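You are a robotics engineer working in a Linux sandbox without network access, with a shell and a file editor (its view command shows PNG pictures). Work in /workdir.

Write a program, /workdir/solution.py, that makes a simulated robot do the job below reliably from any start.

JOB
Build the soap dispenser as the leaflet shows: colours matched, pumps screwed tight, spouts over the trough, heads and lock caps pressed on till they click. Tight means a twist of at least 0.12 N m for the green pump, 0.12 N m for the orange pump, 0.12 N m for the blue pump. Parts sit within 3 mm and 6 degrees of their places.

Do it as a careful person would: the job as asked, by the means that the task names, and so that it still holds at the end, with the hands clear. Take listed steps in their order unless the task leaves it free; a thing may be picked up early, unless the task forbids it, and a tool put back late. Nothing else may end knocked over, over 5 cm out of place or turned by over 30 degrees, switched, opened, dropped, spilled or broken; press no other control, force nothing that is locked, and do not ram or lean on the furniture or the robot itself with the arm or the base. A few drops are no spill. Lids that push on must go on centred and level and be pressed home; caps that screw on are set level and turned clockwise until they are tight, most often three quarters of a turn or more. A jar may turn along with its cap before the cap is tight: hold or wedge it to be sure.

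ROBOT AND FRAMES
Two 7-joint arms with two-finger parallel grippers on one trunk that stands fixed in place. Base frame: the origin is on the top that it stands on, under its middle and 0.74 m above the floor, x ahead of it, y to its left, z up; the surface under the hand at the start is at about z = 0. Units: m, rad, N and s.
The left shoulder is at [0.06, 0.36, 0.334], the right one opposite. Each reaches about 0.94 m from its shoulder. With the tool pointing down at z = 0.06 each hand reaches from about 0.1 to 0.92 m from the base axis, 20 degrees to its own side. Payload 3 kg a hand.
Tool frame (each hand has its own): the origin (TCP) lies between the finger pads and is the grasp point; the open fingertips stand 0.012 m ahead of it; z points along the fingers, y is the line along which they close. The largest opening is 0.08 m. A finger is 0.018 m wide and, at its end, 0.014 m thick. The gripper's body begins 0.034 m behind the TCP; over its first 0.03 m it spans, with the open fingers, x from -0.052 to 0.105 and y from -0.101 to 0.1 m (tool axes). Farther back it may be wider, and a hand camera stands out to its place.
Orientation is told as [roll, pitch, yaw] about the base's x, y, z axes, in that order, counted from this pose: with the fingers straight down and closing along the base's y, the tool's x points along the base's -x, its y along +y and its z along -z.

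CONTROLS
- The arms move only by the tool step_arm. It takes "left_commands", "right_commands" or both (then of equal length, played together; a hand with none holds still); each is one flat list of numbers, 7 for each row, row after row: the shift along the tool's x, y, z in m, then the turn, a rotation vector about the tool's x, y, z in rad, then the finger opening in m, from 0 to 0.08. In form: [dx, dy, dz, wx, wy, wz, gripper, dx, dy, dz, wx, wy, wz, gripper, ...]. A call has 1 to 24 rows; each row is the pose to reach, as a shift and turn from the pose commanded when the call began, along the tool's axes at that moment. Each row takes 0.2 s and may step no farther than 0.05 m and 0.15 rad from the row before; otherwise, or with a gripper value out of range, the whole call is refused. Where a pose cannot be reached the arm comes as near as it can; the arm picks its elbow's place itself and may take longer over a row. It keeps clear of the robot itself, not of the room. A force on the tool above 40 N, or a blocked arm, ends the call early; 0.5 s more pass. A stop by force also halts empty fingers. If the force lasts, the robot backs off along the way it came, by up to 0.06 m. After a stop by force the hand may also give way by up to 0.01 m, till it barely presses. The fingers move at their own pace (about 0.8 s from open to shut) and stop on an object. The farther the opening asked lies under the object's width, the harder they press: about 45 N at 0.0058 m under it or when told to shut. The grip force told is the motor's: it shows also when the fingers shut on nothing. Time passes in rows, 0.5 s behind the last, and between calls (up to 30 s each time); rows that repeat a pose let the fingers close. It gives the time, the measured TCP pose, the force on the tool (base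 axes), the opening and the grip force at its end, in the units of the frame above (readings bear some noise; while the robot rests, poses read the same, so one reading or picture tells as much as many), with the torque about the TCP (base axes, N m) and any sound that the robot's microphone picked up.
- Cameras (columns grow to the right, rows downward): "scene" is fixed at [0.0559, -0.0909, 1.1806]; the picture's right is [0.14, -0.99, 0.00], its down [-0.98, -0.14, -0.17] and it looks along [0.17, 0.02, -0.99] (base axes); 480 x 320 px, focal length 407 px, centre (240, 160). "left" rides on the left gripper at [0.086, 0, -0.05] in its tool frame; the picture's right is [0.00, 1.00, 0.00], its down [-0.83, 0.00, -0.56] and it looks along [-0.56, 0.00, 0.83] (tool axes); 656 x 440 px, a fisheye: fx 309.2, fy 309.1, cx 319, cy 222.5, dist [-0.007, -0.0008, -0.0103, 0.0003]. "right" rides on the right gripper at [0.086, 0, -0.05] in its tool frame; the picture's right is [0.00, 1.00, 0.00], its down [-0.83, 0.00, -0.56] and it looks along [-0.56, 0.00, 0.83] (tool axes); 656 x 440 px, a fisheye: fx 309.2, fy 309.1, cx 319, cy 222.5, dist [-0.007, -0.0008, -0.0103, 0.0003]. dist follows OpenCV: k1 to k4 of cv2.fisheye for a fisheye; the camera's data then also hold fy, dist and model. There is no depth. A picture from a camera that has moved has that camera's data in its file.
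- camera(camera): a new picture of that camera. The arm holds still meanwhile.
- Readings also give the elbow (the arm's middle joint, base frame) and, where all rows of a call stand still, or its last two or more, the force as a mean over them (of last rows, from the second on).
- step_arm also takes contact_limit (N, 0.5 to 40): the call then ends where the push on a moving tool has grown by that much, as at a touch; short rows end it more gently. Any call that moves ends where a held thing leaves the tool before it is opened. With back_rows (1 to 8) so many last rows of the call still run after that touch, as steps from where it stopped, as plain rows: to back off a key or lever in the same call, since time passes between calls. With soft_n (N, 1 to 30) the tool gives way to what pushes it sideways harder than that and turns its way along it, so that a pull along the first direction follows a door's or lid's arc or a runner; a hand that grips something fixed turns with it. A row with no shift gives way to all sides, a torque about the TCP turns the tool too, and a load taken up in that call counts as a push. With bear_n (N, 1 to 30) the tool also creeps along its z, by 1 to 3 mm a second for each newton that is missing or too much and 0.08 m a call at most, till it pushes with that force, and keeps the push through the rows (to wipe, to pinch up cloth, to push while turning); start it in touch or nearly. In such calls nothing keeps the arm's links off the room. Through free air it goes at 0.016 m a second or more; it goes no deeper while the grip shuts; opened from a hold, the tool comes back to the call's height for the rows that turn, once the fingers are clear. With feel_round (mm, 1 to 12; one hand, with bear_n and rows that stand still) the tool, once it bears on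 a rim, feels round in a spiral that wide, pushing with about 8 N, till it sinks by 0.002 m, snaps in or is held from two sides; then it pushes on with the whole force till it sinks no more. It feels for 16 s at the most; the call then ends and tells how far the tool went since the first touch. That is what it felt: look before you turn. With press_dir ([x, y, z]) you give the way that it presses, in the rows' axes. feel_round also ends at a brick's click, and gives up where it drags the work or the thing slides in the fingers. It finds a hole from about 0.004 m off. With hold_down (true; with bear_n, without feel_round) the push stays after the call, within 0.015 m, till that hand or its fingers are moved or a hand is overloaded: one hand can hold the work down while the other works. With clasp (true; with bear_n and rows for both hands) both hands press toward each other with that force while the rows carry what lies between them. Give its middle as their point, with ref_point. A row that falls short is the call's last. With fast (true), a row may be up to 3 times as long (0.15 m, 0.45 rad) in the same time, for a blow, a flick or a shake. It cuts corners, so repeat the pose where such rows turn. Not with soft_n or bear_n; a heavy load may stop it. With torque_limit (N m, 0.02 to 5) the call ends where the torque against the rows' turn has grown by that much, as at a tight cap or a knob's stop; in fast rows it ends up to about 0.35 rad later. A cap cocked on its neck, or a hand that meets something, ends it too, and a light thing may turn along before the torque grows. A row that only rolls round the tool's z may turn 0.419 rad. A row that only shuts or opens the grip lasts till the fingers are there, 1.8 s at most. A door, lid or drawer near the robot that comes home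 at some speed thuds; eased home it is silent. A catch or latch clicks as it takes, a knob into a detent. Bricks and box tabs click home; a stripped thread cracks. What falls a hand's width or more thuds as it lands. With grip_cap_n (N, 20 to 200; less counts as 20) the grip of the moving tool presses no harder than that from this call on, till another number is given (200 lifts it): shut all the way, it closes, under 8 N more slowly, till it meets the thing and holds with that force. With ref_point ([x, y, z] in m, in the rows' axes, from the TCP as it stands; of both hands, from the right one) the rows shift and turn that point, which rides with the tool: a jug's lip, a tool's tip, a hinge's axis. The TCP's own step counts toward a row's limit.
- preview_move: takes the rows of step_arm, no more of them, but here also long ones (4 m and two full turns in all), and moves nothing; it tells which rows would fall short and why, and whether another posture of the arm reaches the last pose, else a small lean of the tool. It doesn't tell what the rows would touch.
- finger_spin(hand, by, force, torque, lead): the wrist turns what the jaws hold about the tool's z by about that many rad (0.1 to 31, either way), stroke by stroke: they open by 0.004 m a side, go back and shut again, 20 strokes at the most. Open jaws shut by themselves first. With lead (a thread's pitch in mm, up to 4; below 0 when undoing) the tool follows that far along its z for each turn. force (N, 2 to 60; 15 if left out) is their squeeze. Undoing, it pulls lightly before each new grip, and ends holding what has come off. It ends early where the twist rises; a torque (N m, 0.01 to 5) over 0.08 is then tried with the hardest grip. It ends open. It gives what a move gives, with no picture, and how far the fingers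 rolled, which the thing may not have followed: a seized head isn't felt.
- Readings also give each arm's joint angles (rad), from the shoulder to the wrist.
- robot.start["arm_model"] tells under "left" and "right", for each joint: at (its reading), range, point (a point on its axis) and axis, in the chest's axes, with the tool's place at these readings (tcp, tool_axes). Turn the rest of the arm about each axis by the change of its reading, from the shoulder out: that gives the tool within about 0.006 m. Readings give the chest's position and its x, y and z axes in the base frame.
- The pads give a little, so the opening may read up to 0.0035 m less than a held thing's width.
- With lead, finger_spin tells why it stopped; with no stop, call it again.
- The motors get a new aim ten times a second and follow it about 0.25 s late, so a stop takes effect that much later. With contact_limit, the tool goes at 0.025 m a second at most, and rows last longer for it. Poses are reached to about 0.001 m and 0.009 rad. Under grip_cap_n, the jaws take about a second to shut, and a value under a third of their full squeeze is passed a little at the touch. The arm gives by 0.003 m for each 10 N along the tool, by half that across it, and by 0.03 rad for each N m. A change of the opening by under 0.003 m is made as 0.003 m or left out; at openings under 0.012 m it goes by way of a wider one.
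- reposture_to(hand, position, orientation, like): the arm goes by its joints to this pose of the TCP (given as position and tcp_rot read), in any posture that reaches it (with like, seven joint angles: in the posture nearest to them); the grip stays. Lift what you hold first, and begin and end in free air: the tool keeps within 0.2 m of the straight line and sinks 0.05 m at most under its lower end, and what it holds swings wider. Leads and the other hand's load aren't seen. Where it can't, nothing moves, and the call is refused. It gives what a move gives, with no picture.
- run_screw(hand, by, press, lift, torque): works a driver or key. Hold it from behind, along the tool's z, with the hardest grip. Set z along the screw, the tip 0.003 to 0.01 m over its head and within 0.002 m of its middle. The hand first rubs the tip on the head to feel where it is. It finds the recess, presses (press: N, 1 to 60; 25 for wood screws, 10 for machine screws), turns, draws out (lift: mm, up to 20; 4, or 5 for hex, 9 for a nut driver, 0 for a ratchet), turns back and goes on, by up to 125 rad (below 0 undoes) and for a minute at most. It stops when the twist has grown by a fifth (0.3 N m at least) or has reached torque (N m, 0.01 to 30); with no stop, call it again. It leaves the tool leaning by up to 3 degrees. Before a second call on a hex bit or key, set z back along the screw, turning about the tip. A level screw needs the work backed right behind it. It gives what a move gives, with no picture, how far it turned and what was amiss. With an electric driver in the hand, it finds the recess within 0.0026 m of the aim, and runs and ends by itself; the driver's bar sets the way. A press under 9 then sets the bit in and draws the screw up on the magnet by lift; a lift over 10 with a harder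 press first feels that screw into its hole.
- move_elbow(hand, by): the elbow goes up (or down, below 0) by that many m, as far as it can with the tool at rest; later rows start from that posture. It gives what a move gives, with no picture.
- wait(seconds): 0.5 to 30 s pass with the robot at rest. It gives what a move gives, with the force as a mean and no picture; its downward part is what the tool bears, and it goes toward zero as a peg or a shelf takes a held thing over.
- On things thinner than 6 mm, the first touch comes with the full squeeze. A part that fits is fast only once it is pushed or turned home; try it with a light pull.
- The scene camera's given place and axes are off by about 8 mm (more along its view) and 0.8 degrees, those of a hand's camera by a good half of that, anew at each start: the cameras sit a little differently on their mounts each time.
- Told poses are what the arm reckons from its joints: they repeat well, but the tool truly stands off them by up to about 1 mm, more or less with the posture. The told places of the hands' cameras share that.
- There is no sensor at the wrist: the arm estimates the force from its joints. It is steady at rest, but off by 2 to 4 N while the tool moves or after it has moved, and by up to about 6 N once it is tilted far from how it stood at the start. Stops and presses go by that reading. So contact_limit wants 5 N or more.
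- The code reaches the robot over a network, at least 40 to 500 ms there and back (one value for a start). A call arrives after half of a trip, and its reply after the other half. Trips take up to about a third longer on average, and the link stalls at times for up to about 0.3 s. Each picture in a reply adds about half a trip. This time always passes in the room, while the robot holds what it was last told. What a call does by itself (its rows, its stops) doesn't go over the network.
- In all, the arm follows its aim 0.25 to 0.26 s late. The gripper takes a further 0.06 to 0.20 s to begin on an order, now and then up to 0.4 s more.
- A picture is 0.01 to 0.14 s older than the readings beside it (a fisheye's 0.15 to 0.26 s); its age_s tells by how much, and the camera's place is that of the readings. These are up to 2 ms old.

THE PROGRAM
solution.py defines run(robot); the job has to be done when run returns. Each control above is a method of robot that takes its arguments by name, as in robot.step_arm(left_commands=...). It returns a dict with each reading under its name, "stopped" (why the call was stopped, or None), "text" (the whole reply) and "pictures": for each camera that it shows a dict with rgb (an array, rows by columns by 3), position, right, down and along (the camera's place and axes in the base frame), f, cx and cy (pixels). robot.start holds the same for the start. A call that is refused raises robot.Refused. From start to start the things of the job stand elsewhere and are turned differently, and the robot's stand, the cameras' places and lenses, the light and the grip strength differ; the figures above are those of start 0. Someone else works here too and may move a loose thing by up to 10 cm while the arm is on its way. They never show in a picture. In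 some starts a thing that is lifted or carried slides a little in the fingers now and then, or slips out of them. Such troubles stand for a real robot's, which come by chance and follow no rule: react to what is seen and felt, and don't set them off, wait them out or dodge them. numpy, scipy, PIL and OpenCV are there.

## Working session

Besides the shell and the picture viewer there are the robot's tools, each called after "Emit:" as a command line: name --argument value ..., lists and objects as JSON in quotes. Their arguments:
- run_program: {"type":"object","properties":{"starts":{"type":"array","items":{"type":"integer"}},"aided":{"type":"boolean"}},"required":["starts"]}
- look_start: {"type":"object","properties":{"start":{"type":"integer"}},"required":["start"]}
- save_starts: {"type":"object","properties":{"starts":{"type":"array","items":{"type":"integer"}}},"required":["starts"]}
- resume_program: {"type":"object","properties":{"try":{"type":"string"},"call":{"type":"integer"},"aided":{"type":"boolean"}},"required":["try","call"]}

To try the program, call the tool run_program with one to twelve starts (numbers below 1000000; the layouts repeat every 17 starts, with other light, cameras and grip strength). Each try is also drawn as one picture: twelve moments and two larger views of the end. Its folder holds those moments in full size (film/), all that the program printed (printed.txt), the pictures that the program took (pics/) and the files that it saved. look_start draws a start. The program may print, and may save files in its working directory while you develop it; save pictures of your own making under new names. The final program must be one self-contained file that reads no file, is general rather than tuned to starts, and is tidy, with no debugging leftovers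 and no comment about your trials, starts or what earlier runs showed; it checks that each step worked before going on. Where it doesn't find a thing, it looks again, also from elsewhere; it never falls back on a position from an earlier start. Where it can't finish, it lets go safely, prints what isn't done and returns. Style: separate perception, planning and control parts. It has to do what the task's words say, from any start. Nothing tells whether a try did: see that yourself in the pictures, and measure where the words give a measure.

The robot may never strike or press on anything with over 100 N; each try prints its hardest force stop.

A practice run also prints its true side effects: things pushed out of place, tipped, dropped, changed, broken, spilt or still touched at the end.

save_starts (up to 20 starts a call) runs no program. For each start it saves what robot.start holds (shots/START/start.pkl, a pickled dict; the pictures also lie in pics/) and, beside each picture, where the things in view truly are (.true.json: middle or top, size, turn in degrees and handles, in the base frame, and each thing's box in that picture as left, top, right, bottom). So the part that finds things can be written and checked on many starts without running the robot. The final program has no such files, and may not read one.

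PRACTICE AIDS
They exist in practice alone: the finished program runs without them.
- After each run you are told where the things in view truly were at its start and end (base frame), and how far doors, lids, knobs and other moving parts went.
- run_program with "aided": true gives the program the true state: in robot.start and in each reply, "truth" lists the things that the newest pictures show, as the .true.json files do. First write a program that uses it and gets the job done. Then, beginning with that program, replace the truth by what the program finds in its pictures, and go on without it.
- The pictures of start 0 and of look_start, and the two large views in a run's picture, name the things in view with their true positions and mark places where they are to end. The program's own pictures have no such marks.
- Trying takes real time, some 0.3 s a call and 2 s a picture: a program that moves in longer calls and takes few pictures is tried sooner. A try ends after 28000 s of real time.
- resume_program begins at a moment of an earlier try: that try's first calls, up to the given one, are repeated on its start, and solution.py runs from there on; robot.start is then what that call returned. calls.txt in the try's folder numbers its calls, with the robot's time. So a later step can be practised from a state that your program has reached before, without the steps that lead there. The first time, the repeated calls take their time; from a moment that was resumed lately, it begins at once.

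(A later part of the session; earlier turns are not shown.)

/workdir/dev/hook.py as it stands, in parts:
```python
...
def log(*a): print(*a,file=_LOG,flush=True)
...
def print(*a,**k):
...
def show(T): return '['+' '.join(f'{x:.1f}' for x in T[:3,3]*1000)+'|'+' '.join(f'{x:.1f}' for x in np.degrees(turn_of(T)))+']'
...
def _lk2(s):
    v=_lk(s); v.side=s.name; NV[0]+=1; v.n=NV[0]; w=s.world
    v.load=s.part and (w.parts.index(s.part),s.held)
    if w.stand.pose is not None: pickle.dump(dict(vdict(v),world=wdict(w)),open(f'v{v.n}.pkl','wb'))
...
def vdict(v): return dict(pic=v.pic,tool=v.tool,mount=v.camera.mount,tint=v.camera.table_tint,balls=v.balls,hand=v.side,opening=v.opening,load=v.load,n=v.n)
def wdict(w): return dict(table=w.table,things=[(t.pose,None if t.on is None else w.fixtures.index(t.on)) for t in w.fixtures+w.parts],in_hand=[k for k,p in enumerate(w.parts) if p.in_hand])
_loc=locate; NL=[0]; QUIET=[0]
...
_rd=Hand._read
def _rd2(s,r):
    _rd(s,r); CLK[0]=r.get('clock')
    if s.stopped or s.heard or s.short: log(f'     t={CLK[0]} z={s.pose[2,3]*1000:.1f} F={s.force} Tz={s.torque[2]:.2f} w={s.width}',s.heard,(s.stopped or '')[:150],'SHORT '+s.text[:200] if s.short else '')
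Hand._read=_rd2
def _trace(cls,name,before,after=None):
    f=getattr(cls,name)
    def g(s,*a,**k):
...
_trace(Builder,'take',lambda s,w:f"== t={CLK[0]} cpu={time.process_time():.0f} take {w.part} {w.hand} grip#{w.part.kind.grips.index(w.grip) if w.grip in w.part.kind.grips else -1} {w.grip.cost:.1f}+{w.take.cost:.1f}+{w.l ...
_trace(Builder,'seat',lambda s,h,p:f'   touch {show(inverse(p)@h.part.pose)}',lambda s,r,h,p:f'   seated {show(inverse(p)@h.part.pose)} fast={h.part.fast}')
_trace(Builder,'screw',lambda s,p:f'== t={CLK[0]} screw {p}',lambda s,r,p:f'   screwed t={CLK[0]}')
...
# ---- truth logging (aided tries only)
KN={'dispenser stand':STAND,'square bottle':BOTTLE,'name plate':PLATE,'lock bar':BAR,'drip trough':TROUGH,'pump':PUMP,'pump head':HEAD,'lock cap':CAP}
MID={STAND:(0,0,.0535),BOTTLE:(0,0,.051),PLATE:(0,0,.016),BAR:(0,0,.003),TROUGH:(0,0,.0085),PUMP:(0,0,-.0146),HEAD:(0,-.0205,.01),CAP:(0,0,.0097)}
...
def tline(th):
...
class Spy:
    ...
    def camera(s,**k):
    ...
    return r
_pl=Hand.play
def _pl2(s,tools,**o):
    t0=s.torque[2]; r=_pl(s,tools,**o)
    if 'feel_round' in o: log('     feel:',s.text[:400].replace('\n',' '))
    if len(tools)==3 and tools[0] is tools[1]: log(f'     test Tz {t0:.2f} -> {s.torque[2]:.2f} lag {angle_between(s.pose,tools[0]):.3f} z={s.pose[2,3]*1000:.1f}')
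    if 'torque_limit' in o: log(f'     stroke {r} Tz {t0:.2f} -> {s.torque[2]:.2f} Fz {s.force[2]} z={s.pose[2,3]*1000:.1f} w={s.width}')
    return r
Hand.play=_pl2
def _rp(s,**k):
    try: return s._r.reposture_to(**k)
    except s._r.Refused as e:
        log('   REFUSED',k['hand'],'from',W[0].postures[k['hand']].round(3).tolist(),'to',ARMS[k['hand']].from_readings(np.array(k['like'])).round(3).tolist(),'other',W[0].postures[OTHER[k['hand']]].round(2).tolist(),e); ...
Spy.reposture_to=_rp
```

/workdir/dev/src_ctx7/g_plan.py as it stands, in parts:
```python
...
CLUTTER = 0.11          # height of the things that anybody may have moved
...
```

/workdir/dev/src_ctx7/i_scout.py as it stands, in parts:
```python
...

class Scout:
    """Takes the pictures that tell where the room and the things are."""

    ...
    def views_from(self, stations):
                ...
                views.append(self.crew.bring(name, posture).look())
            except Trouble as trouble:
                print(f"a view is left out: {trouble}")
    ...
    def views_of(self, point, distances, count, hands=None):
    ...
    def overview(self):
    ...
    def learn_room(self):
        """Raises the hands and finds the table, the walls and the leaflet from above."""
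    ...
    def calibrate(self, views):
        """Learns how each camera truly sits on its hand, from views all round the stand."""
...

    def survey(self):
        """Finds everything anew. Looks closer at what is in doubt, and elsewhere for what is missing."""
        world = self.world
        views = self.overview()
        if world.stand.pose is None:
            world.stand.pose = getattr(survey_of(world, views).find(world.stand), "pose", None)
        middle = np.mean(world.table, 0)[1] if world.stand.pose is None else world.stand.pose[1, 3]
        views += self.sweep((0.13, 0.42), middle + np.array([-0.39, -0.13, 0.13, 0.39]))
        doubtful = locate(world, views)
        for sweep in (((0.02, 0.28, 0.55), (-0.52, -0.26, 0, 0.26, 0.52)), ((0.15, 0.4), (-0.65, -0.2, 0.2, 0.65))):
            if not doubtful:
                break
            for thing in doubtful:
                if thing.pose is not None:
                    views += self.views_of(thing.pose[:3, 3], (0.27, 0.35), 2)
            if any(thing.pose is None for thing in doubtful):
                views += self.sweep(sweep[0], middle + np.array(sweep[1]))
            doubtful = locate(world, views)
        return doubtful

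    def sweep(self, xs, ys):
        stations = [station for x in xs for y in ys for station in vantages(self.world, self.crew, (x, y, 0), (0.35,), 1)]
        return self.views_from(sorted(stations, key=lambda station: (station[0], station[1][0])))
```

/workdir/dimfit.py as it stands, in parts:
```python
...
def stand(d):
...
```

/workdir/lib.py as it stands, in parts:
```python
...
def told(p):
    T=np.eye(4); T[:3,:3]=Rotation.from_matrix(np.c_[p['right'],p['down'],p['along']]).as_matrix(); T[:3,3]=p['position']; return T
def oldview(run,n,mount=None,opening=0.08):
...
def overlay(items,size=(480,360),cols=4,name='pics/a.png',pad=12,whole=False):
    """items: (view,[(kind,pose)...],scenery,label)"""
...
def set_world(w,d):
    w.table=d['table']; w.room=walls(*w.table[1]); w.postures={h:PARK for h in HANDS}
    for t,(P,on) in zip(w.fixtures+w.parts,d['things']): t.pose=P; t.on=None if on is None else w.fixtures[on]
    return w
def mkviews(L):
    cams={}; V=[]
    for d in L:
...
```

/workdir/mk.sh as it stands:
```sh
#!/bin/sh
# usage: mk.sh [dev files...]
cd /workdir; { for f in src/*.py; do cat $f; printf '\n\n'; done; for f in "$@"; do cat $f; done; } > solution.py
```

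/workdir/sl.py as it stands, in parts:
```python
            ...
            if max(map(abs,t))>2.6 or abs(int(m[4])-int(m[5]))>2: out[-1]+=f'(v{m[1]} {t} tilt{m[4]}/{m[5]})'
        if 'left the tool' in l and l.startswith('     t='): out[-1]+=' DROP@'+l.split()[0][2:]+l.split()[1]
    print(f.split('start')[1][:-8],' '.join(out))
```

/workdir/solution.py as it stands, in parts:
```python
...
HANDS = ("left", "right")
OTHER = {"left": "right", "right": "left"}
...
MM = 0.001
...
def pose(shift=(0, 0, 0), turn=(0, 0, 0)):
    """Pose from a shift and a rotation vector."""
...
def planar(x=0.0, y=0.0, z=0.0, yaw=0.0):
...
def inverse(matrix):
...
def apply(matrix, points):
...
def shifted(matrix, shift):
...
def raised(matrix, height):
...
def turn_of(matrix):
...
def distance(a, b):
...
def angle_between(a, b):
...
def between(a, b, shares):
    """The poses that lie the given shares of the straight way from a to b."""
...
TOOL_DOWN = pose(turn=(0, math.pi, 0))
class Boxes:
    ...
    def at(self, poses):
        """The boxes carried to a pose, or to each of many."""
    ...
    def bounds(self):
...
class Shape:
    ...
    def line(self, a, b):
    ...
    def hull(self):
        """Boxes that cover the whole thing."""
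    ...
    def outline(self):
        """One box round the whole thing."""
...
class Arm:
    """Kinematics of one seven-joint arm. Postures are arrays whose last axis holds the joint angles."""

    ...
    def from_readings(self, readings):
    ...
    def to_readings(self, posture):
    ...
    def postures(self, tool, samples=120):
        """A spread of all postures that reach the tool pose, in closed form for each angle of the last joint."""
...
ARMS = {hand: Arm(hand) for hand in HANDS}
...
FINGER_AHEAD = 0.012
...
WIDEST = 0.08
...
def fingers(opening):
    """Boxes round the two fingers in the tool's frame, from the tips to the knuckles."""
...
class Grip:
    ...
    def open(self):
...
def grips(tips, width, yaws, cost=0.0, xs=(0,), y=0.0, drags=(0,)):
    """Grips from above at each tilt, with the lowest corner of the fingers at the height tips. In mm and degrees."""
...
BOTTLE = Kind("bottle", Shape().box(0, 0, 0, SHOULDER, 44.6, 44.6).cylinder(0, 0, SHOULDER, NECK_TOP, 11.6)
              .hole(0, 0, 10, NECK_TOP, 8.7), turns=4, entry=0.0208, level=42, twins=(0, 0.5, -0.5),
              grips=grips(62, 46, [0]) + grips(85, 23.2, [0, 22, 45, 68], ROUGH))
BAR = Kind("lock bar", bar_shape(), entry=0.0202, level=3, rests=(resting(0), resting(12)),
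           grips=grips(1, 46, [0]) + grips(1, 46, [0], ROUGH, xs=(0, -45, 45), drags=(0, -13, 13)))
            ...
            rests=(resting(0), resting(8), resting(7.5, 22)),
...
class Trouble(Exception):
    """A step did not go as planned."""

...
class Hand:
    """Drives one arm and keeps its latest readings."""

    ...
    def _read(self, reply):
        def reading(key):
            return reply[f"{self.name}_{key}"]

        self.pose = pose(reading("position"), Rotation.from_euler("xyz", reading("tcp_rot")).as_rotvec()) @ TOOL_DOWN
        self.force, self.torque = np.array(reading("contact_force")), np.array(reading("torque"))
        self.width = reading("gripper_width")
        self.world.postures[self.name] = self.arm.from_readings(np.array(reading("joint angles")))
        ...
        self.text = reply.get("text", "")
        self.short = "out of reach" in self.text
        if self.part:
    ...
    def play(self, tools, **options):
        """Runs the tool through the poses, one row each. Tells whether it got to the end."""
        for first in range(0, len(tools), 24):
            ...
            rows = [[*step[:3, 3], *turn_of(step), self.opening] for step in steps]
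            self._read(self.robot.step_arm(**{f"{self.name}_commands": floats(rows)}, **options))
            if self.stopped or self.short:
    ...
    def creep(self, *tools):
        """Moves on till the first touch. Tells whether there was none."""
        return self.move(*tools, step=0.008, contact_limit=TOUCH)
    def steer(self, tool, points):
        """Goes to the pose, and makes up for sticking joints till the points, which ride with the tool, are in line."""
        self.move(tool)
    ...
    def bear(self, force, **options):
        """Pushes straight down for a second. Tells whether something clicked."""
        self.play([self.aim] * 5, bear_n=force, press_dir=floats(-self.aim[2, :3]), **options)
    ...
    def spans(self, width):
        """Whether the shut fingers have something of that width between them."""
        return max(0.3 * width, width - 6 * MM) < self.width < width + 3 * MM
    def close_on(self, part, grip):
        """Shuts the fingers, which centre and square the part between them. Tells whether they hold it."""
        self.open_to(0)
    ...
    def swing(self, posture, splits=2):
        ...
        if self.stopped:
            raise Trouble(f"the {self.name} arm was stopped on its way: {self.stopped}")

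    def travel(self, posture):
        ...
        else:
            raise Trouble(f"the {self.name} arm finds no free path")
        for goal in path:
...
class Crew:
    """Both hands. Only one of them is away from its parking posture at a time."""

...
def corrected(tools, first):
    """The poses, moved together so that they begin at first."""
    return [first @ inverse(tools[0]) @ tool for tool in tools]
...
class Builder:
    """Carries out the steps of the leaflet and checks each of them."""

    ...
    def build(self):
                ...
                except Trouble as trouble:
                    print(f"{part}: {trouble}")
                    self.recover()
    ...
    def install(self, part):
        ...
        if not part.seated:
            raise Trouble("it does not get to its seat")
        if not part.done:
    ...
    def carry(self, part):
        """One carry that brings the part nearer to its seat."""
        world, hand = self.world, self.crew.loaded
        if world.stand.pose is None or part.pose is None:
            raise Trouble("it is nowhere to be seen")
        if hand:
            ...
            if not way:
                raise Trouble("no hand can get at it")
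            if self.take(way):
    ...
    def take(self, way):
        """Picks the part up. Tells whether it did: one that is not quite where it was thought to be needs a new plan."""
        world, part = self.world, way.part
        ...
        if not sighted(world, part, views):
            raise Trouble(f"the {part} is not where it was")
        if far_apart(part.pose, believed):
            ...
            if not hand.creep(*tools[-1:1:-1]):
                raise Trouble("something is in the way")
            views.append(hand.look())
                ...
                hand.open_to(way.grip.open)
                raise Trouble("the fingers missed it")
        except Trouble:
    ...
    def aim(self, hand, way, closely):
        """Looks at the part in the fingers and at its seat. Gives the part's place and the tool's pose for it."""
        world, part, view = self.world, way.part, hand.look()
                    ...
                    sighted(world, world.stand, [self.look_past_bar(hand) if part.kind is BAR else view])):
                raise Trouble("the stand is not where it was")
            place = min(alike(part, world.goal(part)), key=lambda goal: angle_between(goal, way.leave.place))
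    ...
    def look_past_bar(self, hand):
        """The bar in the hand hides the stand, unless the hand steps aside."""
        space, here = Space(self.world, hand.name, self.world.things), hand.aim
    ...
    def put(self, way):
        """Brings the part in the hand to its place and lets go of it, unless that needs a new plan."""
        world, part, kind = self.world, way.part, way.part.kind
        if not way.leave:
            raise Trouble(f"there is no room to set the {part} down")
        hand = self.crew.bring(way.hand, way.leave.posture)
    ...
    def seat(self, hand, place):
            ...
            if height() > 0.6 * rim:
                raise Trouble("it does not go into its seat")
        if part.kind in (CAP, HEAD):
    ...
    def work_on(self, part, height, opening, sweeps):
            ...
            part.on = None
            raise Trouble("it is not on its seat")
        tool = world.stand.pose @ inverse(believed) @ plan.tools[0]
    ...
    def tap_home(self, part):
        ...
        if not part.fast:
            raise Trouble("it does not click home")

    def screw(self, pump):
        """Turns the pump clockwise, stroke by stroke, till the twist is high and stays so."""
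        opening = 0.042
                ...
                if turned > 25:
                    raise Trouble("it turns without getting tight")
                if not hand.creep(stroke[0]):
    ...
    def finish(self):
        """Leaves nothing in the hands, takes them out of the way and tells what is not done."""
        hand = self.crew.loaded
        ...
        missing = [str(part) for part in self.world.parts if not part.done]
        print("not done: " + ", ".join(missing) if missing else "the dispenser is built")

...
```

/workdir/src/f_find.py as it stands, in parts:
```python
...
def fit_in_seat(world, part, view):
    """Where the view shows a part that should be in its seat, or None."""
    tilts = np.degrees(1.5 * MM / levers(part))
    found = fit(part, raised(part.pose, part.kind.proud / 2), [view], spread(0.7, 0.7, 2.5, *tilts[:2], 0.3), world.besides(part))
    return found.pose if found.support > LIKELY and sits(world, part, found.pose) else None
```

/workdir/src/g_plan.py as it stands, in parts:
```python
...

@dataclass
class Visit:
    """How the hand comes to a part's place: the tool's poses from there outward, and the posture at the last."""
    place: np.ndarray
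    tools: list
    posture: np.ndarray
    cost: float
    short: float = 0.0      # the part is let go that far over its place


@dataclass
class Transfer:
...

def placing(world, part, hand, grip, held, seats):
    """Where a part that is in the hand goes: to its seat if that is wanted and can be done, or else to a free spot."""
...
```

```bash
cd /workdir && cat > src/h_control.py <<'E'
# ======================================================================================
# Control: one hand's moves, grip and camera
# ======================================================================================

SWING = np.array([0.9] * 6 + [2.0])     # longest move of each joint in one call
TOUCH = 8                               # force that counts as a touch


class Trouble(Exception):
    """A step did not go as planned."""


class Blocked(Trouble):
    """The hand does not get to where it was meant to go."""


def floats(values):
    return [float(value) for value in np.ravel(values)]


class Hand:
    """Drives one arm and keeps its latest readings."""

    def __init__(self, robot, world, name):
        self.robot, self.world, self.name = robot, world, name
        self.arm = ARMS[name]
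        self.camera = None
        self.load = None
        self.way_out = []       # poses that lead from the place of work into free air
        self.clicked = False
        self._read(robot.start)
        self.aim = self.pose
        self.opening = min(WIDEST, self.width)

    def _read(self, reply):
        def reading(key):
            return reply[f"{self.name}_{key}"]

        self.pose = pose(reading("position"), Rotation.from_euler("xyz", reading("tcp_rot")).as_rotvec()) @ TOOL_DOWN
        self.force, self.torque = np.array(reading("contact_force")), np.array(reading("torque"))
        self.width = reading("gripper_width")
        self.world.postures[self.name] = self.arm.from_readings(np.array(reading("joint angles")))
        self.stopped = reply.get("stopped") or "out of reach" * ("out of reach" in reply.get("text", ""))
        self.clicked |= any(sound in (reply.get("heard") or "") for sound in ("snap", "click"))
        if self.stopped:
            self.aim = self.pose
        if self.load:
            self._mind_load()

    def _mind_load(self):
        part = self.load.part
        part.pose = self.pose @ self.load.held
        if "left the tool" in self.stopped or not self.spans(self.load.grip.width):
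            part.pose = raised(part.pose, -part.hull.bounds()[0][:, 2].min())
            part.in_hand, part.askew, self.load = False, True, None
            raise Trouble(f"the {part} has slipped out of the fingers")

    @property
    def posture(self):
        return self.world.postures[self.name]

    @property
    def boxes(self):
        return hand_boxes(self.width, self.load.part, self.load.held) if self.load else hand_boxes(self.width)

    def play(self, tools, **options):
        """Runs the tool through the poses, one row each. Tells whether it got to the end."""
        for first in range(0, len(tools), 24):
            steps = [inverse(self.aim) @ tool for tool in tools[first:first + 24]]
            rows = [[*step[:3, 3], *turn_of(step), self.opening] for step in steps]
            reply = self.robot.step_arm(**{f"{self.name}_commands": floats(rows)}, **options)
            self.aim = self.aim @ pose(steps[-1][:3, 3], turn_of(steps[-1]))
            self._read(reply)
            if self.stopped:
                return False
        return True

    def move(self, *tools, step=0.025, **options):
        return self.play(densely([self.aim, *tools], step, 0.12)[1:], **options)

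    def open_to(self, opening):
        if opening != self.opening:
            self.opening = opening
            self.play([self.aim])

    def creep(self, *tools):
        """Moves on till the first touch. Tells whether there was none."""
        return self.move(*tools, step=0.008, contact_limit=TOUCH)

    def steer(self, tool, points):
        """Goes to the pose, and makes up for sticking joints till the points, which ride with the tool, are in line."""
        self.move(tool)
        for _ in range(3):
            if np.linalg.norm((apply(self.pose, points) - apply(tool, points))[:, :2], axis=1).max() < 0.5 * MM:
                break
            self.move(*between(self.aim, tool @ inverse(self.pose) @ self.aim, [0.6]))

    def bear(self, force, **options):
        """Pushes straight down for a second."""
        self.play([self.aim] * 5, bear_n=force, press_dir=floats(-self.aim[2, :3]), **options)
        self.aim = self.pose

    def retreat(self):
        """Goes on along the way out, if it is still on it. Tells whether it got to the end."""
        free = self.move(*[tool for tool in self.way_out if tool[2, 3] > self.pose[2, 3] + MM])
        self.way_out = []
        return free

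    def spans(self, width):
        """Whether the shut fingers have something of that width between them."""
        return max(0.3 * width, width - 6 * MM) < self.width < width + 3 * MM

    def close_on(self, part, grip):
        """Shuts the fingers, which centre and square the part between them. Tells whether they hold it."""
        self.open_to(0)
        if self.spans(grip.width):
            meant = inverse(grip.tool)
            off = (inverse(self.pose) @ part.pose - meant)[:3, 3] * (1, 0, 1)
            self.load = Load(part, grip, shifted(meant, off * (np.linalg.norm(off) < 3 * MM)), part.pose)
            part.in_hand, part.on, part.askew, self.clicked = True, None, False, False
        return part.in_hand

    def let_go(self):
        load, self.load = self.load, None
        load.part.in_hand = False
        self.open_to(load.grip.open)

    def swing(self, posture, split=True):
        """A straight move of the joints. One that is refused is tried in halves, and then as a move of the tool."""
        tool = self.arm.tool(posture)
        angles = Rotation.from_matrix((tool @ TOOL_DOWN)[:3, :3]).as_euler("xyz")
        try:
            reply = self.robot.reposture_to(hand=self.name, position=floats(tool[:3, 3]), orientation=floats(angles),
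                                            like=floats(self.arm.to_readings(posture)))
        except self.robot.Refused:
            if split:
                self.swing((self.posture + posture) / 2, False)
                self.swing(posture, False)
            else:
                self.move(*self.arm.tool(np.linspace(self.posture, posture, 6)[1:]))
        else:
            self.aim = tool
            self._read(reply)
        if self.stopped:
            raise Blocked(f"the {self.name} arm was stopped on its way: {self.stopped}")

    def route(self, posture):
        """A path round everything that is known, and over the clutter if there is one; or None."""
        spaces = (Space(self.world, self.name, self.world.things, above, self.world.postures[OTHER[self.name]]) for above in (CLUTTER, 0))
        return next(filter(None, (space.path(posture, self.boxes) for space in spaces)), None)

    def travel(self, posture):
        self.retreat()
        path = self.route(posture)
        if not path and self.pose[2, 3] < 0.3 and self.creep(raised(self.aim, 0.05)):
            path = self.route(posture)
        if not path:
            raise Blocked(f"the {self.name} arm finds no free path")
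        for goal in path:
            count = math.ceil(np.abs((goal - self.posture) / SWING).max())
            for stop in np.linspace(self.posture, goal, count + 1)[1:]:
                self.swing(stop)

    def look(self):
        self._read(self.robot.wait(seconds=0.5))
        picture = self.robot.camera(camera=self.name)["pictures"][self.name]
        if self.camera is None:
            axes = Rotation.from_matrix(np.c_[picture["right"], picture["down"], picture["along"]])
            self.camera = Camera(inverse(self.pose) @ pose(picture["position"], axes.as_rotvec()), np.zeros(2))
        load = self.load and self.load.part.kind.shape.hull.at(self.load.held)
        return View(picture, self.pose, self.width, self.camera, arm_balls(self.world.postures), load)


class Crew:
    """Both hands. Only one of them is away from its parking posture at a time."""

    def __init__(self, robot, world):
        self.hands = {name: Hand(robot, world, name) for name in HANDS}

    def __iter__(self):
        return iter(self.hands.values())

    @property
    def loaded(self):
        return next((hand for hand in self if hand.load), None)

    def park(self, names=HANDS):
        for name in names:
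            if np.abs(self.hands[name].posture - PARK).max() > 0.05:
                self.hands[name].travel(PARK)

    def bring(self, name, posture):
        """Brings a hand to the posture, and opens it wide there unless it holds something."""
        hand = self.hands[name]
        self.park([OTHER[name]])
        hand.travel(posture)
        if not hand.load:
            hand.open_to(WIDEST)
        return hand
E
python3 - <<'E'
import re
p='/workdir/src/g_plan.py'; s=open(p).read()
s=s.replace('''@dataclass
class Visit:''','''@dataclass
class Load:
    """A part in a hand."""
    part: Thing
    grip: Grip
    held: np.ndarray        # the part's pose in the tool's frame
    origin: np.ndarray      # where it was taken from


@dataclass
class Visit:''')
a=s.index('def placing('); b=s.index('@dataclass\nclass Stance')
s=s[:a]+'''def placing(world, hand, load, seats):
    """Where a load goes: to its seat if that is wanted and can be done, or else to a free spot, or back."""
    space, part, grip, held = Space(world, hand, world.things), load.part, load.grip, load.held
    seat = seats and seat_visit(space, world, part, grip, held)
    leave = seat or spot_visit(space, world, part, grip, held, np.inf) or leaving(space, part, load.origin, grip, held, part.kind.lift)
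    return Transfer(part, hand, grip, None, leave, bool(seat))


'''+s[b:]
open(p,'w').write(s)

p='/workdir/src/i_scout.py'; s=open(p).read()
s=s.replace("except Trouble as trouble:","except Blocked as trouble:")
s=s.replace('''class Scout:''','''# Grids of points over which the table is searched, one after another: their x, and their y from the stand's.
SWEEPS = (((0.13, 0.42), (-0.39, -0.13, 0.13, 0.39)), ((0.02, 0.28, 0.55), (-0.52, -0.26, 0, 0.26, 0.52)),
          ((0.15, 0.4), (-0.65, -0.2, 0.2, 0.65)))


class Scout:''')
a=s.index('    def survey(self):'); b=s.index('    def sweep(self')
s=s[:a]+'''    def survey(self):
        """Finds everything anew. Looks closer at what has fallen or is in doubt, and elsewhere for what is missing."""
        world, views = self.world, self.overview()
        if world.stand.pose is None:
            world.stand.pose = getattr(survey_of(world, views).find(world.stand), "pose", None)
        middle = np.mean(world.table, 0)[1] if world.stand.pose is None else world.stand.pose[1, 3]
        unsure = [part for part in world.parts if part.askew]
        for tries, (xs, ys) in enumerate(SWEEPS):
            sought = {thing: thing.pose for thing in unsure if thing.pose is not None}
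            if not tries or len(sought) < len(unsure):
                views += self.sweep(xs, middle + np.array(ys))
            for thing, place in sought.items():
                thing.askew |= tries > 1 and thing in world.parts
                views += self.views_of(place[:3, 3], (0.22, 0.28, 0.35), 4 if thing.askew else 2)
            doubtful = locate(world, views)
            unsure = [thing for thing in world.fixtures + world.parts if thing in doubtful
                      or thing.askew and distance(thing.pose, sought[thing]) > 0.05]
            if not unsure:
                break

    def seek_stand(self, hand):
        """Looks for the stand round its last known place. Tells whether it was found."""
        views = self.views_of(self.world.stand.pose[:3, 3], (0.3, 0.38), 3, [hand])
        return bool(views) and relocate_stand(self.world, views)

'''+s[b:]
open(p,'w').write(s)
E
cat > src/j_job.py <<'E'
# ======================================================================================
# The job: building the dispenser
# ======================================================================================

ATTEMPTS = 9
GOES_ON = {PUMP: BOTTLE, HEAD: PUMP}
LEAD = 0.0032 / (2 * math.pi)       # of a pump's thread, for each radian
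TIGHT = 0.22                        # well over the twist that is asked, since its reading is coarse


def corrected(tools, first):
    """The poses, moved together so that they begin at first."""
    return [first @ inverse(tools[0]) @ tool for tool in tools]


def far_apart(a, b):
    return distance(a, b) > 8 * MM or angle_between(a, b) > 0.15


def screwed(tool, turn):
    return tool @ planar(z=LEAD * turn, yaw=turn)


class Builder:
    """Carries out the steps of the leaflet and checks each of them."""

    def __init__(self, robot):
        self.world = World()
        self.crew = Crew(robot, self.world)
        self.scout = Scout(self.world, self.crew)

    def build(self):
        self.scout.calibrate(self.scout.learn_room())
        self.scout.survey()
        for part in self.world.parts:
            for attempt in range(ATTEMPTS):
                try:
                    if attempt:
                        self.recover(afresh=attempt % 3 == 0)
                    self.install(part)
                    break
                except Trouble as trouble:
                    print(f"{part}: {trouble}")
            else:
                return

    def install(self, part):
        for _ in range(8):
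            if not part.seated:
                self.carry(part)
        if not part.seated:
            raise Trouble("it does not get to its seat")
        if not part.done:
            self.screw(part) if part.kind is PUMP else self.tap_home(part)

    def recover(self, afresh):
        """Gets the hands clear and finds out what has changed. To begin afresh, a load is set down first."""
        for hand in self.crew:
            hand.retreat()
        hand = self.crew.loaded
        if hand and self.scout.seek_stand(hand):
            if not afresh:
                return
            self.set_down()
        self.scout.survey()

    def set_down(self):
        for _ in range(3):
            hand = self.crew.loaded
            if hand:
                self.put(placing(self.world, hand.name, hand.load, False))

    def carry(self, part):
        """One carry that brings the part nearer to its seat."""
        world, hand = self.world, self.crew.loaded
        if world.stand.pose is None or part.pose is None:
            raise Trouble("it is nowhere to be seen")
        if hand:
            self.put(placing(world, hand.name, hand.load, hand.load.part is part))
            return
        way = next_transfer(world, part)
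        if not way:
            part.failed.clear()
            raise Trouble("no hand can get at it")
        try:
            taken = self.take(way)
        except Blocked:
            way.part.failed.add((way.hand, way.grip))
            raise
        if taken:
            self.put(way)

    def take(self, way):
        """Picks the part up. Tells whether it did: one that is not quite where it was thought to be needs a new plan."""
        world, part, believed = self.world, way.part, way.part.pose
        hand = self.crew.bring(way.hand, way.take.posture)
        views = [hand.look()]
        if part.on:
            sighted(world, part.on, views)
        if not sighted(world, part, views):
            raise Trouble(f"the {part} is not where it was")
        if far_apart(part.pose, believed):
            return False
        hand.open_to(way.grip.open)
        hand.way_out = [part.pose @ inverse(believed) @ tool for tool in way.take.tools]
        if not hand.creep(*hand.way_out[-1:1:-1]):
            raise Blocked("something is in the way")
        if not confirm(world, part, views + [hand.look()], 1):
            raise Blocked(f"the {part} is not where it was")
        tools = hand.way_out = [part.pose @ inverse(believed) @ tool for tool in way.take.tools]
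        to_table = fingers(way.grip.open).at(tools[0]).bounds()[0][:, 2].min() < 1.5 * MM
        if not hand.creep(tools[1], raised(tools[0], -2 * MM * to_table)) and distance(hand.pose, tools[0]) > 2.5 * MM:
            raise Blocked("something is in the way")
        if not hand.close_on(part, way.grip):
            hand.open_to(way.grip.open)
            raise Blocked("the fingers missed it")
        if not hand.retreat():
            hand.let_go()
            hand.way_out, part.askew = tools, True
            raise Blocked(f"the {part} does not come free")
        return True

    def aim(self, hand, way, closely):
        """Looks at the part in the fingers and at its seat. Gives the part's place and the tool's pose for it."""
        world, part, place, view = self.world, way.part, way.leave.place, hand.look()
        hand.load.held = fit_in_hand(world, part, hand.load.held, view).pose
        if way.seats:
            if not (confirm(world, world.stand, [view], 1) if closely else
                    sighted(world, world.stand, [self.look_past_bar(hand) if part.kind is BAR else view])):
                raise Trouble("the stand is not where it was")
            place = world.goal(part, place)
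            if closely and part.kind in GOES_ON:
                below = world.part(GOES_ON[part.kind], part.colour)
                confirm(world, below, [view], 0.7)
                place[:2, 3] = below.pose[:2, 3]
        return place, place @ inverse(hand.load.held)

    def look_past_bar(self, hand):
        """The bar in the hand hides the stand, unless the hand steps aside."""
        space, here = Space(self.world, hand.name, self.world.things), hand.aim
        for side in (0.06, -0.06, 0):
            aside = shifted(here, side * self.world.stand.pose[:3, 1])
            if space.gap(hand.boxes, [aside])[0] > 0.01 and space.course([here, aside], hand.boxes, hand.posture[None]):
                break
        hand.move(aside)
        return hand.look()

    def put(self, way):
        """Brings the part in the hand to its place and lets go of it, unless that needs a new plan."""
        world, part, kind, leave = self.world, way.part, way.part.kind, way.leave
        if not leave:
            raise Trouble(f"there is no room to set the {part} down")
        hand = self.crew.bring(way.hand, leave.posture)
        place, tool = self.aim(hand, way, closely=False)
        if far_apart(raised(tool, leave.short), leave.tools[0]):
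            return
        hand.way_out = corrected(leave.tools, raised(tool, leave.short))
        above = min(kind.entry, 0.021) + 0.004 if way.seats else leave.short + 0.008
        if not hand.creep(*hand.way_out[-1:0:-1], raised(tool, above)):
            above = hand.pose[2, 3] - tool[2, 3] + 0.004
            if above > kind.entry + 0.016 or not hand.move(raised(tool, above)):
                raise Trouble("something is in the way")
        place, tool = self.aim(hand, way, closely=True)
        low, high = kind.shape.outline.bounds()
        hand.steer(raised(tool, above), apply(hand.load.held, [(low[0, 0], 0, 0), (high[0, 0], 0, 0)]))
        hand.move(raised(hand.aim, (leave.short or -0.005) - above), step=0.004, contact_limit=TOUCH)
        if way.seats:
            self.seat(hand, leave.short)
        hand.way_out = corrected(leave.tools, hand.aim)
        hand.let_go()
        part.pose, part.on = place, world.stand if way.seats else None
        part.failed.clear()
        self.check(hand, part)

    def seat(self, hand, short):
        """Feels the part into its seat if it has touched down on a rim, and presses it home if it clicks in."""
        part = hand.load.part

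        def height():
            return part.pose[2, 3] - part.seat[2, 3] - part.kind.proud - short

        rim = min(part.kind.entry - part.kind.proud - short, 0.012)
        for _ in range(3):
            before = height()
            if before < min(0.003, rim / 3):
                break
            hand.bear(10, feel_round=4)
            if height() > before - 1.5 * MM:
                break
        if height() > 0.6 * rim:
            raise Trouble("it does not go into its seat")
        if short and height() < -MM:
            hand.move(raised(hand.aim, -height()))
        if part.kind in (CAP, HEAD):
            for force in (15, 22, 30, 30):
                if not hand.clicked:
                    hand.bear(force)
            part.fast = hand.clicked

    def check(self, hand, part):
        """Leaves a part that was just let go, and on the way makes sure that it has stayed where it was put."""
        hand.move(*hand.way_out[1:3])
        view = hand.look()
        hand.retreat()
        if not (part.fast or fit_in_seat(self.world, part, view) if part.seated else sighted(self.world, part, [view])):
            part.on, part.askew = None, True
            raise Trouble(f"the {part} did not stay as it was put")

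    def work_on(self, part, height, opening, sweeps):
        """Brings a hand over a seated part. Gives the hand, the tool's pose for its work, and its sweep."""
        world, believed = self.world, self.world.stand.pose
        plan = stance(world, part, height, opening, sweeps)
        if not plan:
            raise Trouble("no hand can get at it")
        hand = self.crew.bring(plan.hand, plan.posture)
        view = hand.look()
        if not sighted(world, world.stand, [view]) or far_apart(world.stand.pose, believed):
            raise Trouble("the stand is not where it was")
        found = fit_in_seat(world, part, view)
        if not found:
            part.on, part.askew = None, True
            raise Trouble("it is not on its seat")
        tool = world.stand.pose @ inverse(believed) @ plan.tools[0]
        tool[:2, 3] = found.pose[:2, 3]
        hand.open_to(opening)
        hand.way_out = corrected(plan.tools, tool)
        return hand, tool, plan.sweep

    def tap_home(self, part):
        """Presses a cap or a head home with the shut fingertips, harder than a push with a set force can."""
        top = part.kind.shape.outline.bounds()[1][0, 2]
        hand, tool, _ = self.work_on(part, top + FINGER_AHEAD, 0, [0])
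        hand.clicked = False
        hand.creep(raised(tool, -0.003))
        for depth in (0.007, 0.01, 0.013):
            if not hand.clicked:
                hand.move(raised(hand.pose, -depth), step=0.002)
        part.fast = hand.clicked or hand.pose[2, 3] < tool[2, 3] + part.kind.proud / 2
        hand.retreat()
        if not part.fast:
            raise Trouble("it does not click home")

    def screw(self, pump):
        """Turns the pump clockwise, stroke by stroke, till the twist is high and stays so."""
        opening = 0.042
        hand, tool, sweep = self.work_on(pump, 0.019, opening, [0.9, 0.6, 0.35])
        start, turned, slack, tight = screwed(tool, -sweep), 0.0, [], False
        hand.move(raised(start, 0.04))
        try:
            while not tight:
                if turned > 25:
                    raise Trouble("it turns without getting tight")
                if not (hand.move(start) if turned else hand.creep(start)):
                    raise Trouble("something is in the way")
                hand.open_to(0)
                if not hand.spans(pump.kind.grips[0].width):
                    raise Trouble("the fingers missed it")
                tight = self.stroke(hand, 2 * sweep, slack)
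                turned += angle_between(start, hand.pose)
                hand.open_to(opening)
        finally:
            hand.open_to(opening)
            hand.way_out = [raised(hand.aim, 0.06)]
        hand.retreat()
        found = turned < 3 * math.pi and fit_in_seat(self.world, pump, hand.look())
        if found and found.pose[2, 3] > pump.seat[2, 3] + pump.kind.proud / 2:
            raise Trouble("it binds before it is down")
        pump.fast = True

    @staticmethod
    def stroke(hand, turn, slack):
        """Turns what the hand grips; where it resists, in small steps. Tells whether it is tight.

        The readings of the twist that were taken without a load are gathered in slack.
        """
        start, twists = hand.aim, []
        slack.append(hand.torque[2])
        if hand.move(screwed(start, turn), torque_limit=0.2):
            slack.append(hand.torque[2])
        while len(twists) < 7 and angle_between(start, hand.aim) < turn - 0.05:
            hand.play([screwed(hand.aim, 0.07)] * 2)
            twists.append(hand.torque[2] - np.mean(slack))
            if len(twists) > 2 and np.mean(twists[-3:]) > TIGHT:
                return True
        return False

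    def finish(self):
        """Leaves nothing in the hands, takes them out of the way and tells what is not done."""
        for step in (self.set_down, self.crew.park):
            try:
                step()
            except Trouble as trouble:
                print(trouble)
        missing = [str(part) for part in self.world.parts if not part.done]
        print("not done: " + ", ".join(missing) if missing else "the dispenser is built")


def run(robot):
    builder = Builder(robot)
    try:
        builder.build()
    except (Trouble, robot.Refused) as trouble:
        print(trouble)
    builder.finish()
E
python3 - <<'E'
p='/workdir/src/f_find.py'; s=open(p).read()
s=s.replace('''    """Where the view shows a part that should be in its seat, or None."""''','''    """The fit of a part that should be in its seat, or None if the view does not show it there."""''')
s=s.replace("return found.pose if found.support > LIKELY and sits(world, part, found.pose) else None","return found if found.support > LIKELY and sits(world, part, found.pose) else None")
open(p,'w').write(s)

p='/workdir/dev/hook.py'; s=open(p).read()
s=s.replace("v.load=s.part and (w.parts.index(s.part),s.held)","v.load=s.load and (w.parts.index(s.load.part),s.load.held)")
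s=s.replace("in_hand=[k for k,p in enumerate(w.parts) if p.in_hand])","in_hand=[k for k,p in enumerate(w.parts) if p.in_hand],askew=[k for k,p in enumerate(w.parts) if p.askew])")
a=s.index("def _rd2(s,r):"); b=s.index("Hand._read=_rd2")
s=s[:a]+'''def _rd2(s,r):
    CLK[0]=r.get('clock')
    try: _rd(s,r)
    finally:
        if s.stopped or r.get('heard'): log(f'     t={CLK[0]} z={s.pose[2,3]*1000:.1f} F={s.force} Tz={s.torque[2]:.2f} w={s.width}',r.get('heard') or '',s.stopped[:150])
'''+s[b:]
s=s.replace("""_trace(Builder,'seat',lambda s,h,p:f'   touch {show(inverse(p)@h.part.pose)}',lambda s,r,h,p:f'   seated {show(inverse(p)@h.part.pose)} fast={h.part.fast}')""",
"""def _rel(s,h): p=h.load.part; return show(inverse(s.world.goal(p,p.pose))@p.pose)
_trace(Builder,'seat',lambda s,h,short:f'   touch {_rel(s,h)} short={short}',lambda s,r,h,short:f'   seated {_rel(s,h)} fast={h.load.part.fast}')
_trace(Builder,'recover',lambda s,afresh:f'== t={CLK[0]} recover {afresh}',lambda s,r,afresh:f'   recovered t={CLK[0]} cpu={time.process_time():.0f}')
_trace(Scout,'seek_stand',None,lambda s,r,h:f'   seek {r} {show(s.world.stand.pose)}{tline(s.world.stand)}')""")
a=s.index("_pl=Hand.play"); b=s.index("def _rp(")
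s=s[:a]+'''_pl=Hand.play
def _pl2(s,tools,**o):
    t0=s.torque[2]; r=_pl(s,tools,**o)
    if len(tools)==2 and tools[0] is tools[1]: log(f'     test Tz {t0:.2f} -> {s.torque[2]:.2f} lag {angle_between(s.pose,tools[0]):.3f} z={s.pose[2,3]*1000:.1f}')
    if 'torque_limit' in o: log(f'     stroke {r} Tz {t0:.2f} -> {s.torque[2]:.2f} Fz {s.force[2]} z={s.pose[2,3]*1000:.1f} w={s.width}')
    return r
Hand.play=_pl2
_fis=fit_in_seat
def fit_in_seat(world,part,view):
    got=[]; global fit; f0=fit
    def fit(*a,**k): got.append(f0(*a,**k)); return got[-1]
    try: r=_fis(world,part,view)
    finally: fit=f0
    log(f'   inseat v{view.n} {part} {bool(r)} {show(inverse(part.pose)@got[0].pose)} {got[0].support:.2f}/{got[0].count}{tline(part)}'); return r
_ff=find_fallen
def find_fallen(world,survey,part):
    f=_ff(world,survey,part); log(f'   fallen {part} {show(f.pose)} {f.support:.2f}/{f.count} askew={part.askew}{tline(replace(part,pose=f.pose))}'); return f
'''+s[b:]
open(p,'w').write(s)
p='/workdir/lib.py'; s=open(p).read()
s=s.replace("t.on=None if on is None else w.fixtures[on]\n    return w","t.on=None if on is None else w.fixtures[on]\n    for k in d.get('askew',[]): w.parts[k].askew=True\n    for k in d.get('in_hand',[]): w.parts[k].in_hand=True\n    return w")
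open(p,'w').write(s)
E
./mk.sh dev/hook.py && python3 -c "import ast;ast.parse(open('solution.py').read())"
(timeout 560 python3 t21.py 0 1 2 3 4 5 6 7 8 > /tmp/a.txt 2>&1 &  timeout 560 python3 t21.py 9 10 11 12 13 14 15 16 > /tmp/b.txt 2>&1; wait); cat /tmp/a.txt /tmp/b.txt
```

```text
0 RELAY-bar:l0.0+0.1+0.3 plat plat plat trou bott bott bott bar cap cap pump pump pump head head head:r0.3+1.7+0.5 34
1 RELAY-bar:r0.0+0.3+0.3 RELAY-plat:l0.0+2.4+0.1 plat:l2.0+0.1+2.5 plat:l2.9+0.5+0.6 plat:l1.6+0.5+1.7 trou:l1.3+0.2+2.0 bott:l1.2+0.6+1.1 bott bott bar cap cap pump pump pump head:l1.5+2.1+1.3 head head 113
2 RELAY-bar:l0.0+0.3+0.3 plat plat plat:l2.9+0.8+0.3 trou bott bott bott bar cap cap pump pump pump RELAY-head:l4.3+1.4+0.2 head head head 32
3 RELAY-cap:l5.4+1.0+0.2 plat plat RELAY-plat:l2.6+0.2+0.2 plat trou bott bott bott bar cap cap pump pump pump head head RELAY-head:r5.2+1.1+0.4 head 66
4 plat plat plat trou bott bott bott RELAY-bar:l4.0+0.3+0.2 bar cap cap pump pump pump head head head 17
5 plat plat plat:r2.3+0.5+1.1 trou bott bott bott bar cap cap pump pump pump head:r1.5+2.0+0.5 head:r1.5+1.2+0.2 head 26
6 RELAY-bar:l0.0+0.4+0.3 plat plat plat trou bott bott bott bar cap cap pump pump pump head head:r1.8+0.5+0.2 head 21
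7 RELAY-bar:l0.0+0.3+0.3 plat plat plat trou:l2.3+0.7+0.5 bott bott bott bar cap cap pump pump pump head head head 17
8 plat plat plat trou bott bott bott bar cap cap pump pump pump head head head:l1.8+0.7+0.3 33
9 RELAY-bar:r0.0+0.4+0.3 plat:l2.3+1.7+1.0 plat:l0.6+2.4+0.7 plat:l0.0+1.8+0.8 trou:l1.3+0.4+1.6 bott bott bott bar cap cap pump pump pump head head head 25
10 RELAY-bar:l0.0+0.4+0.3 plat plat plat trou:r1.3+0.2+1.1 bott bott bott bar cap cap pump pump pump head head head 57
11 RELAY-bar:l5.0+0.4+0.3 plat plat:r2.0+0.4+0.3 plat:r2.3+0.5+0.5 trou bott bott bott bar cap cap pump pump pump head head head 31
12 RELAY-bar:l0.0+0.1+0.3 plat plat:l2.9+0.4+0.4 plat:l0.6+1.7+0.5 trou bott bott bott bar cap cap pump pump pump head head:r1.8+0.2+1.3 head 86
13 RELAY-bar:r4.0+0.3+0.2 plat:l2.3+1.6+1.1 plat:l0.0+1.9+0.9 plat:l2.6+0.7+0.7 trou bott bott bott bar cap cap pump pump pump RELAY-head:l4.0+0.1+0.3 head head head 34
14 RELAY-bar:r0.0+0.1+0.4 plat:r2.6+1.2+0.9 plat plat trou bott bott bott bar cap cap pump pump pump RELAY-head:l4.0+0.2+0.6 head head head 51
15 plat plat plat:r0.6+1.3+0.6 trou bott bott bott RELAY-bar:l4.0+0.3+0.2 bar cap cap pump pump pump head:r1.8+0.8+0.6 head head 29
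16 RELAY-bar:r0.0+0.4+0.3 plat:l0.9+1.7+0.5 plat plat trou bott bott bott bar cap cap pump pump pump head head head 89
```

```bash
cd /workdir && python3 - <<'E'
p='/workdir/src/h_control.py'; s=open(p).read()
s=s.replace('''        """Goes on along the way out, if it is still on it. Tells whether it got to the end."""
        free = self.move(*[tool for tool in self.way_out if tool[2, 3] > self.pose[2, 3] + MM])
        self.way_out = []
''','''        """Goes on along the way out, if it is still on it, and opens empty fingers. Tells whether it got to the end."""
        free = self.move(*[tool for tool in self.way_out if tool[2, 3] > self.pose[2, 3] + MM])
        self.way_out = []
        if free and not self.load:
            self.open_to(WIDEST)
''')
s=s.replace('''        """Brings a hand to the posture, and opens it wide there unless it holds something."""
        hand = self.hands[name]
        self.park([OTHER[name]])
        hand.travel(posture)
        if not hand.load:
            hand.open_to(WIDEST)
        return hand
''','''        self.park([OTHER[name]])
        self.hands[name].travel(posture)
        return self.hands[name]
''')
open(p,'w').write(s)
p='/workdir/src/i_scout.py'; s=open(p).read()
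s=s.replace('''            unsure = [thing for thing in world.fixtures + world.parts if thing in doubtful
                      or thing.askew and distance(thing.pose, sought[thing]) > 0.05]
            if not unsure:''','''            strayed = [thing for thing, place in sought.items() if thing.askew and distance(thing.pose, place) > 0.05]
            unsure = doubtful + [thing for thing in strayed if thing not in doubtful]
            if not unsure:''')
open(p,'w').write(s)
p='/workdir/src/j_job.py'; s=open(p).read()
s=s.replace('''                step()
            except Trouble as trouble:''','''                step()
            except (Trouble, self.robot.Refused) as trouble:''').replace('''        self.world = World()
        self.crew''','''        self.robot, self.world = robot, World()
        self.crew''')
open(p,'w').write(s)
E
./mk.sh dev/hook.py; for s in 34 35 40 44; do echo $s; ls runs/029_start$s/locate*.pkl | xargs -n1 basename | tr '\n' ' '; grep -n 'left the tool\|^locate' runs/029_start$s/log.txt | cut -c1-200 | head -8; done; cat t40.py
```

```text
34
locate1.pkl locate10.pkl locate11.pkl locate12.pkl locate13.pkl locate14.pkl locate15.pkl locate16.pkl locate17.pkl locate18.pkl locate19.pkl locate2.pkl locate20.pkl locate3.pkl locate4.pkl locate5.pkl locate6.pkl locate7.pkl locate8.pkl locate9.pkl 3:locate 1 12 doubt [] moved ['leaflet[528.7 -180.5 2.2|47.0 -48.0 -81.5]']
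82:     t=378.0 z=184.9 F=[0.2 0.9 1.6] Tz=-0.08 w=0.0 thud stopped (right hand): the held thing left the tool; the commanded pose is now the measured one 
83:!! blue name plate: the right arm was stopped on its way: stopped (right hand): the held thing left the tool; the commanded pose is now the measured one
85:locate 2 12 doubt ['blue name plate'] moved ['blue name plate[287.4 69.8 0.7|0.0 0.0 129.7]']
86:locate 3 14 doubt ['blue name plate'] moved ['blue name plate[279.0 62.2 0.4|0.0 0.0 130.3]']
87:locate 4 16 doubt ['blue name plate'] moved []
91:locate 5 12 doubt ['blue name plate'] moved ['blue name plate[288.8 70.7 -0.3|0.0 0.0 129.3]']
92:locate 6 14 doubt ['blue name plate'] moved ['blue name plate[202.8 -507.7 -0.1|0.0 0.0 153.2]']
35
locate1.pkl locate10.pkl locate11.pkl locate12.pkl locate13.pkl locate14.pkl locate15.pkl locate16.pkl locate17.pkl locate18.pkl locate19.pkl locate2.pkl locate20.pkl locate21.pkl locate3.pkl locate4.pkl locate5.pkl locate6.pkl locate7.pkl locate8.pkl locate9.pkl 11:locate 1 12 doubt ['orange bottle'] moved ['leaflet[479.7 320.1 1.9|49.6 -44.5 -75.7]']
12:locate 2 14 doubt [] moved []
67:     t=385.5 z=258.5 F=[0.4 0.1 2.1] Tz=0.15 w=0.0 thud stopped (left hand): the held thing left the tool; the commanded pose is now the measured one 
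68:!! a view is left out: the left arm was stopped on its way: stopped (left hand): the held thing left the tool; the commanded pose is now the measured one
69:locate 3 11 doubt [] moved ['stand[240.5 301.6 0.8|0.0 0.0 -81.0]', 'blue bottle[350.5 579.6 -0.7|0.0 0.0 45.6]']
71:locate 4 12 doubt ['green name plate'] moved ['green name plate[502.9 742.6 0.2|0.0 0.0 96.3]']
72:locate 5 14 doubt ['orange bottle', 'green name plate'] moved []
73:locate 6 18 doubt ['green name plate'] moved []
40
locate1.pkl locate10.pkl locate11.pkl locate12.pkl locate13.pkl locate14.pkl locate15.pkl locate16.pkl locate17.pkl locate18.pkl locate19.pkl locate2.pkl locate20.pkl locate21.pkl locate3.pkl locate4.pkl locate5.pkl locate6.pkl locate7.pkl locate8.pkl locate9.pkl 7:locate 1 12 doubt [] moved ['leaflet[548.2 385.7 1.2|47.4 -47.6 -80.2]']
92:locate 2 12 doubt ['orange bottle', 'blue bottle'] moved ['lock cap[115.9 469.4 -0.0|0.0 0.0 0.0]']
93:     t=433.0 z=230.2 F=[ 0.6  0.7 -1.2] Tz=-0.03 w=0.0  stopped (left hand): the held thing left the tool; the commanded pose is now the measured one 
94:!! a view is left out: the left arm was stopped on its way: stopped (left hand): the held thing left the tool; the commanded pose is now the measured one
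95:locate 3 15 doubt [] moved []
100:locate 4 12 doubt ['orange bottle', 'blue name plate'] moved ['blue name plate[477.2 863.2 0.1|0.0 0.0 1.0]']
101:locate 5 16 doubt ['blue name plate'] moved ['blue name plate[480.8 873.8 -1.1|-0.0 -0.0 -179.6]']
102:locate 6 18 doubt ['blue name plate'] moved ['blue name plate[266.5 -99.3 -0.1|0.0 0.0 23.6]']
44
locate1.pkl locate2.pkl locate3.pkl locate4.pkl locate5.pkl locate6.pkl locate7.pkl locate8.pkl locate9.pkl 3:locate 1 12 doubt [] moved ['leaflet[542.5 -148.8 1.0|48.1 -47.4 -80.5]']
12:     t=211.9 z=305.4 F=[1.7 1.6 1.5] Tz=-0.18 w=0.0012 thud stopped (left hand): the held thing left the tool; the commanded pose is now the measured one 
13:!! green name plate: the left arm was stopped on its way: stopped (left hand): the held thing left the tool; the commanded pose is now the measured one
15:locate 2 12 doubt [] moved ['lock bar[554.4 165.2 0.7|0.0 0.0 70.1]']
203:     t=617.0 z=291.7 F=[1.8 2.8 4. ] Tz=-0.14 w=0.0 thud stopped (left hand): the held thing left the tool; the commanded pose is now the measured one 
204:!! a view is left out: the left arm was stopped on its way: stopped (left hand): the held thing left the tool; the commanded pose is now the measured one
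205:locate 3 11 doubt [] moved []
207:locate 4 12 doubt [] moved ['lock bar[474.4 74.7 0.6|0.0 0.0 113.9]']
from lib import *
for run in sys.argv[1:]:
    i=int(run.split('start')[1]); d=pickle.load(open(f'{run}/locate1.pkl','rb')); V=mkviews(d['views']); w=set_world(World(),d['before']); t=time.time()
    w.leaflet.pose=planar(*w.leaflet.pose[:2,3],0,yaw_of(w.leaflet.pose))@LEAFLET.rests[0]
    D=locate(w,V); print(run,[str(x) for x in D],errs(i,w),[(c.pose[:2,3]*1000).round().tolist() for c in w.of_kind(CAP) if c.pose is not None],show(w.leaflet.pose),round(time.time()-t),flush=True)
```

```bash
cd /workdir && cat > t53.py <<'E'
from lib import *
MID={PLATE:(0,0,.016),BAR:(0,0,.003),TROUGH:(0,0,.0085),BOTTLE:(0,0,.051)}
items=[]
for spec in sys.argv[1:]:
    run,n,k=spec.split(':'); k=int(k)
    d=pickle.load(open(f'runs/{run}/locate{n}.pkl','rb')); V=mkviews(d['views']); w=set_world(World(),d['before']); p=w.parts[k]
    name=str(p).replace('trough','drip trough').replace('bottle','square bottle')
    tr=[t for v in d['views'] for t in v.get('truth') or [] if t['name']==name][-1]
    p.in_hand=False; p.on=None; p.askew=True; p.pose=planar(tr['centre'][0]+0.04,tr['centre'][1]-0.03,0,0.3); t=time.time()
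    D=locate(w,V); S=survey_of(w,V)
    print(spec,p,'doubt',[str(x) for x in D],'askew',p.askew,'err',((apply(p.pose,MID[p.kind])-tr['centre'])*1000).round(1),'tilt',round(np.degrees(tilt_of(p.pose))),tr['tilt'],'yaw',round(np.degrees(yaw_of(p.pose))),tr['yaw'],'z',tr['centre'][2],round(time.time()-t),'s',flush=True)
    for v in S.nearest(p.pose,2): items.append((v,[(p,p.pose)],[],spec))
overlay(items,size=(320,240),cols=4)
E
timeout 570 python3 t53.py 029_start34:4:2 029_start35:6:0 029_start40:6:2 029_start44:4:7 029_start44:7:7 029_start36:2:5
```

```text
029_start34:4:2 blue name plate doubt [] askew False err [0.2 0.6 0. ] tilt 90 90 yaw -50 130.0 z 0.002 20 s
029_start35:6:0 green name plate doubt [] askew False err [-1.1 -0.1  0. ] tilt 90 90 yaw 97 -83.0 z 0.002 16 s
029_start40:6:2 blue name plate doubt ['orange bottle'] askew True err [-0.  -0.1 -1. ] tilt 90 90 yaw 3 -177.0 z 0.002 15 s
029_start44:4:7 lock bar doubt [] askew False err [0.3 0.7 0. ] tilt 0 0 yaw 114 -66.0 z 0.003 11 s
029_start44:7:7 lock bar doubt [] askew False err [ 0.8  0.3 -6. ] tilt 0 14 yaw 88 -92.0 z 0.009 11 s
029_start36:2:5 orange bottle doubt ['orange bottle'] askew False err [-24.3  -6.7  28. ] tilt 0 90 yaw 119 -58.0 z 0.023 15 s
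```

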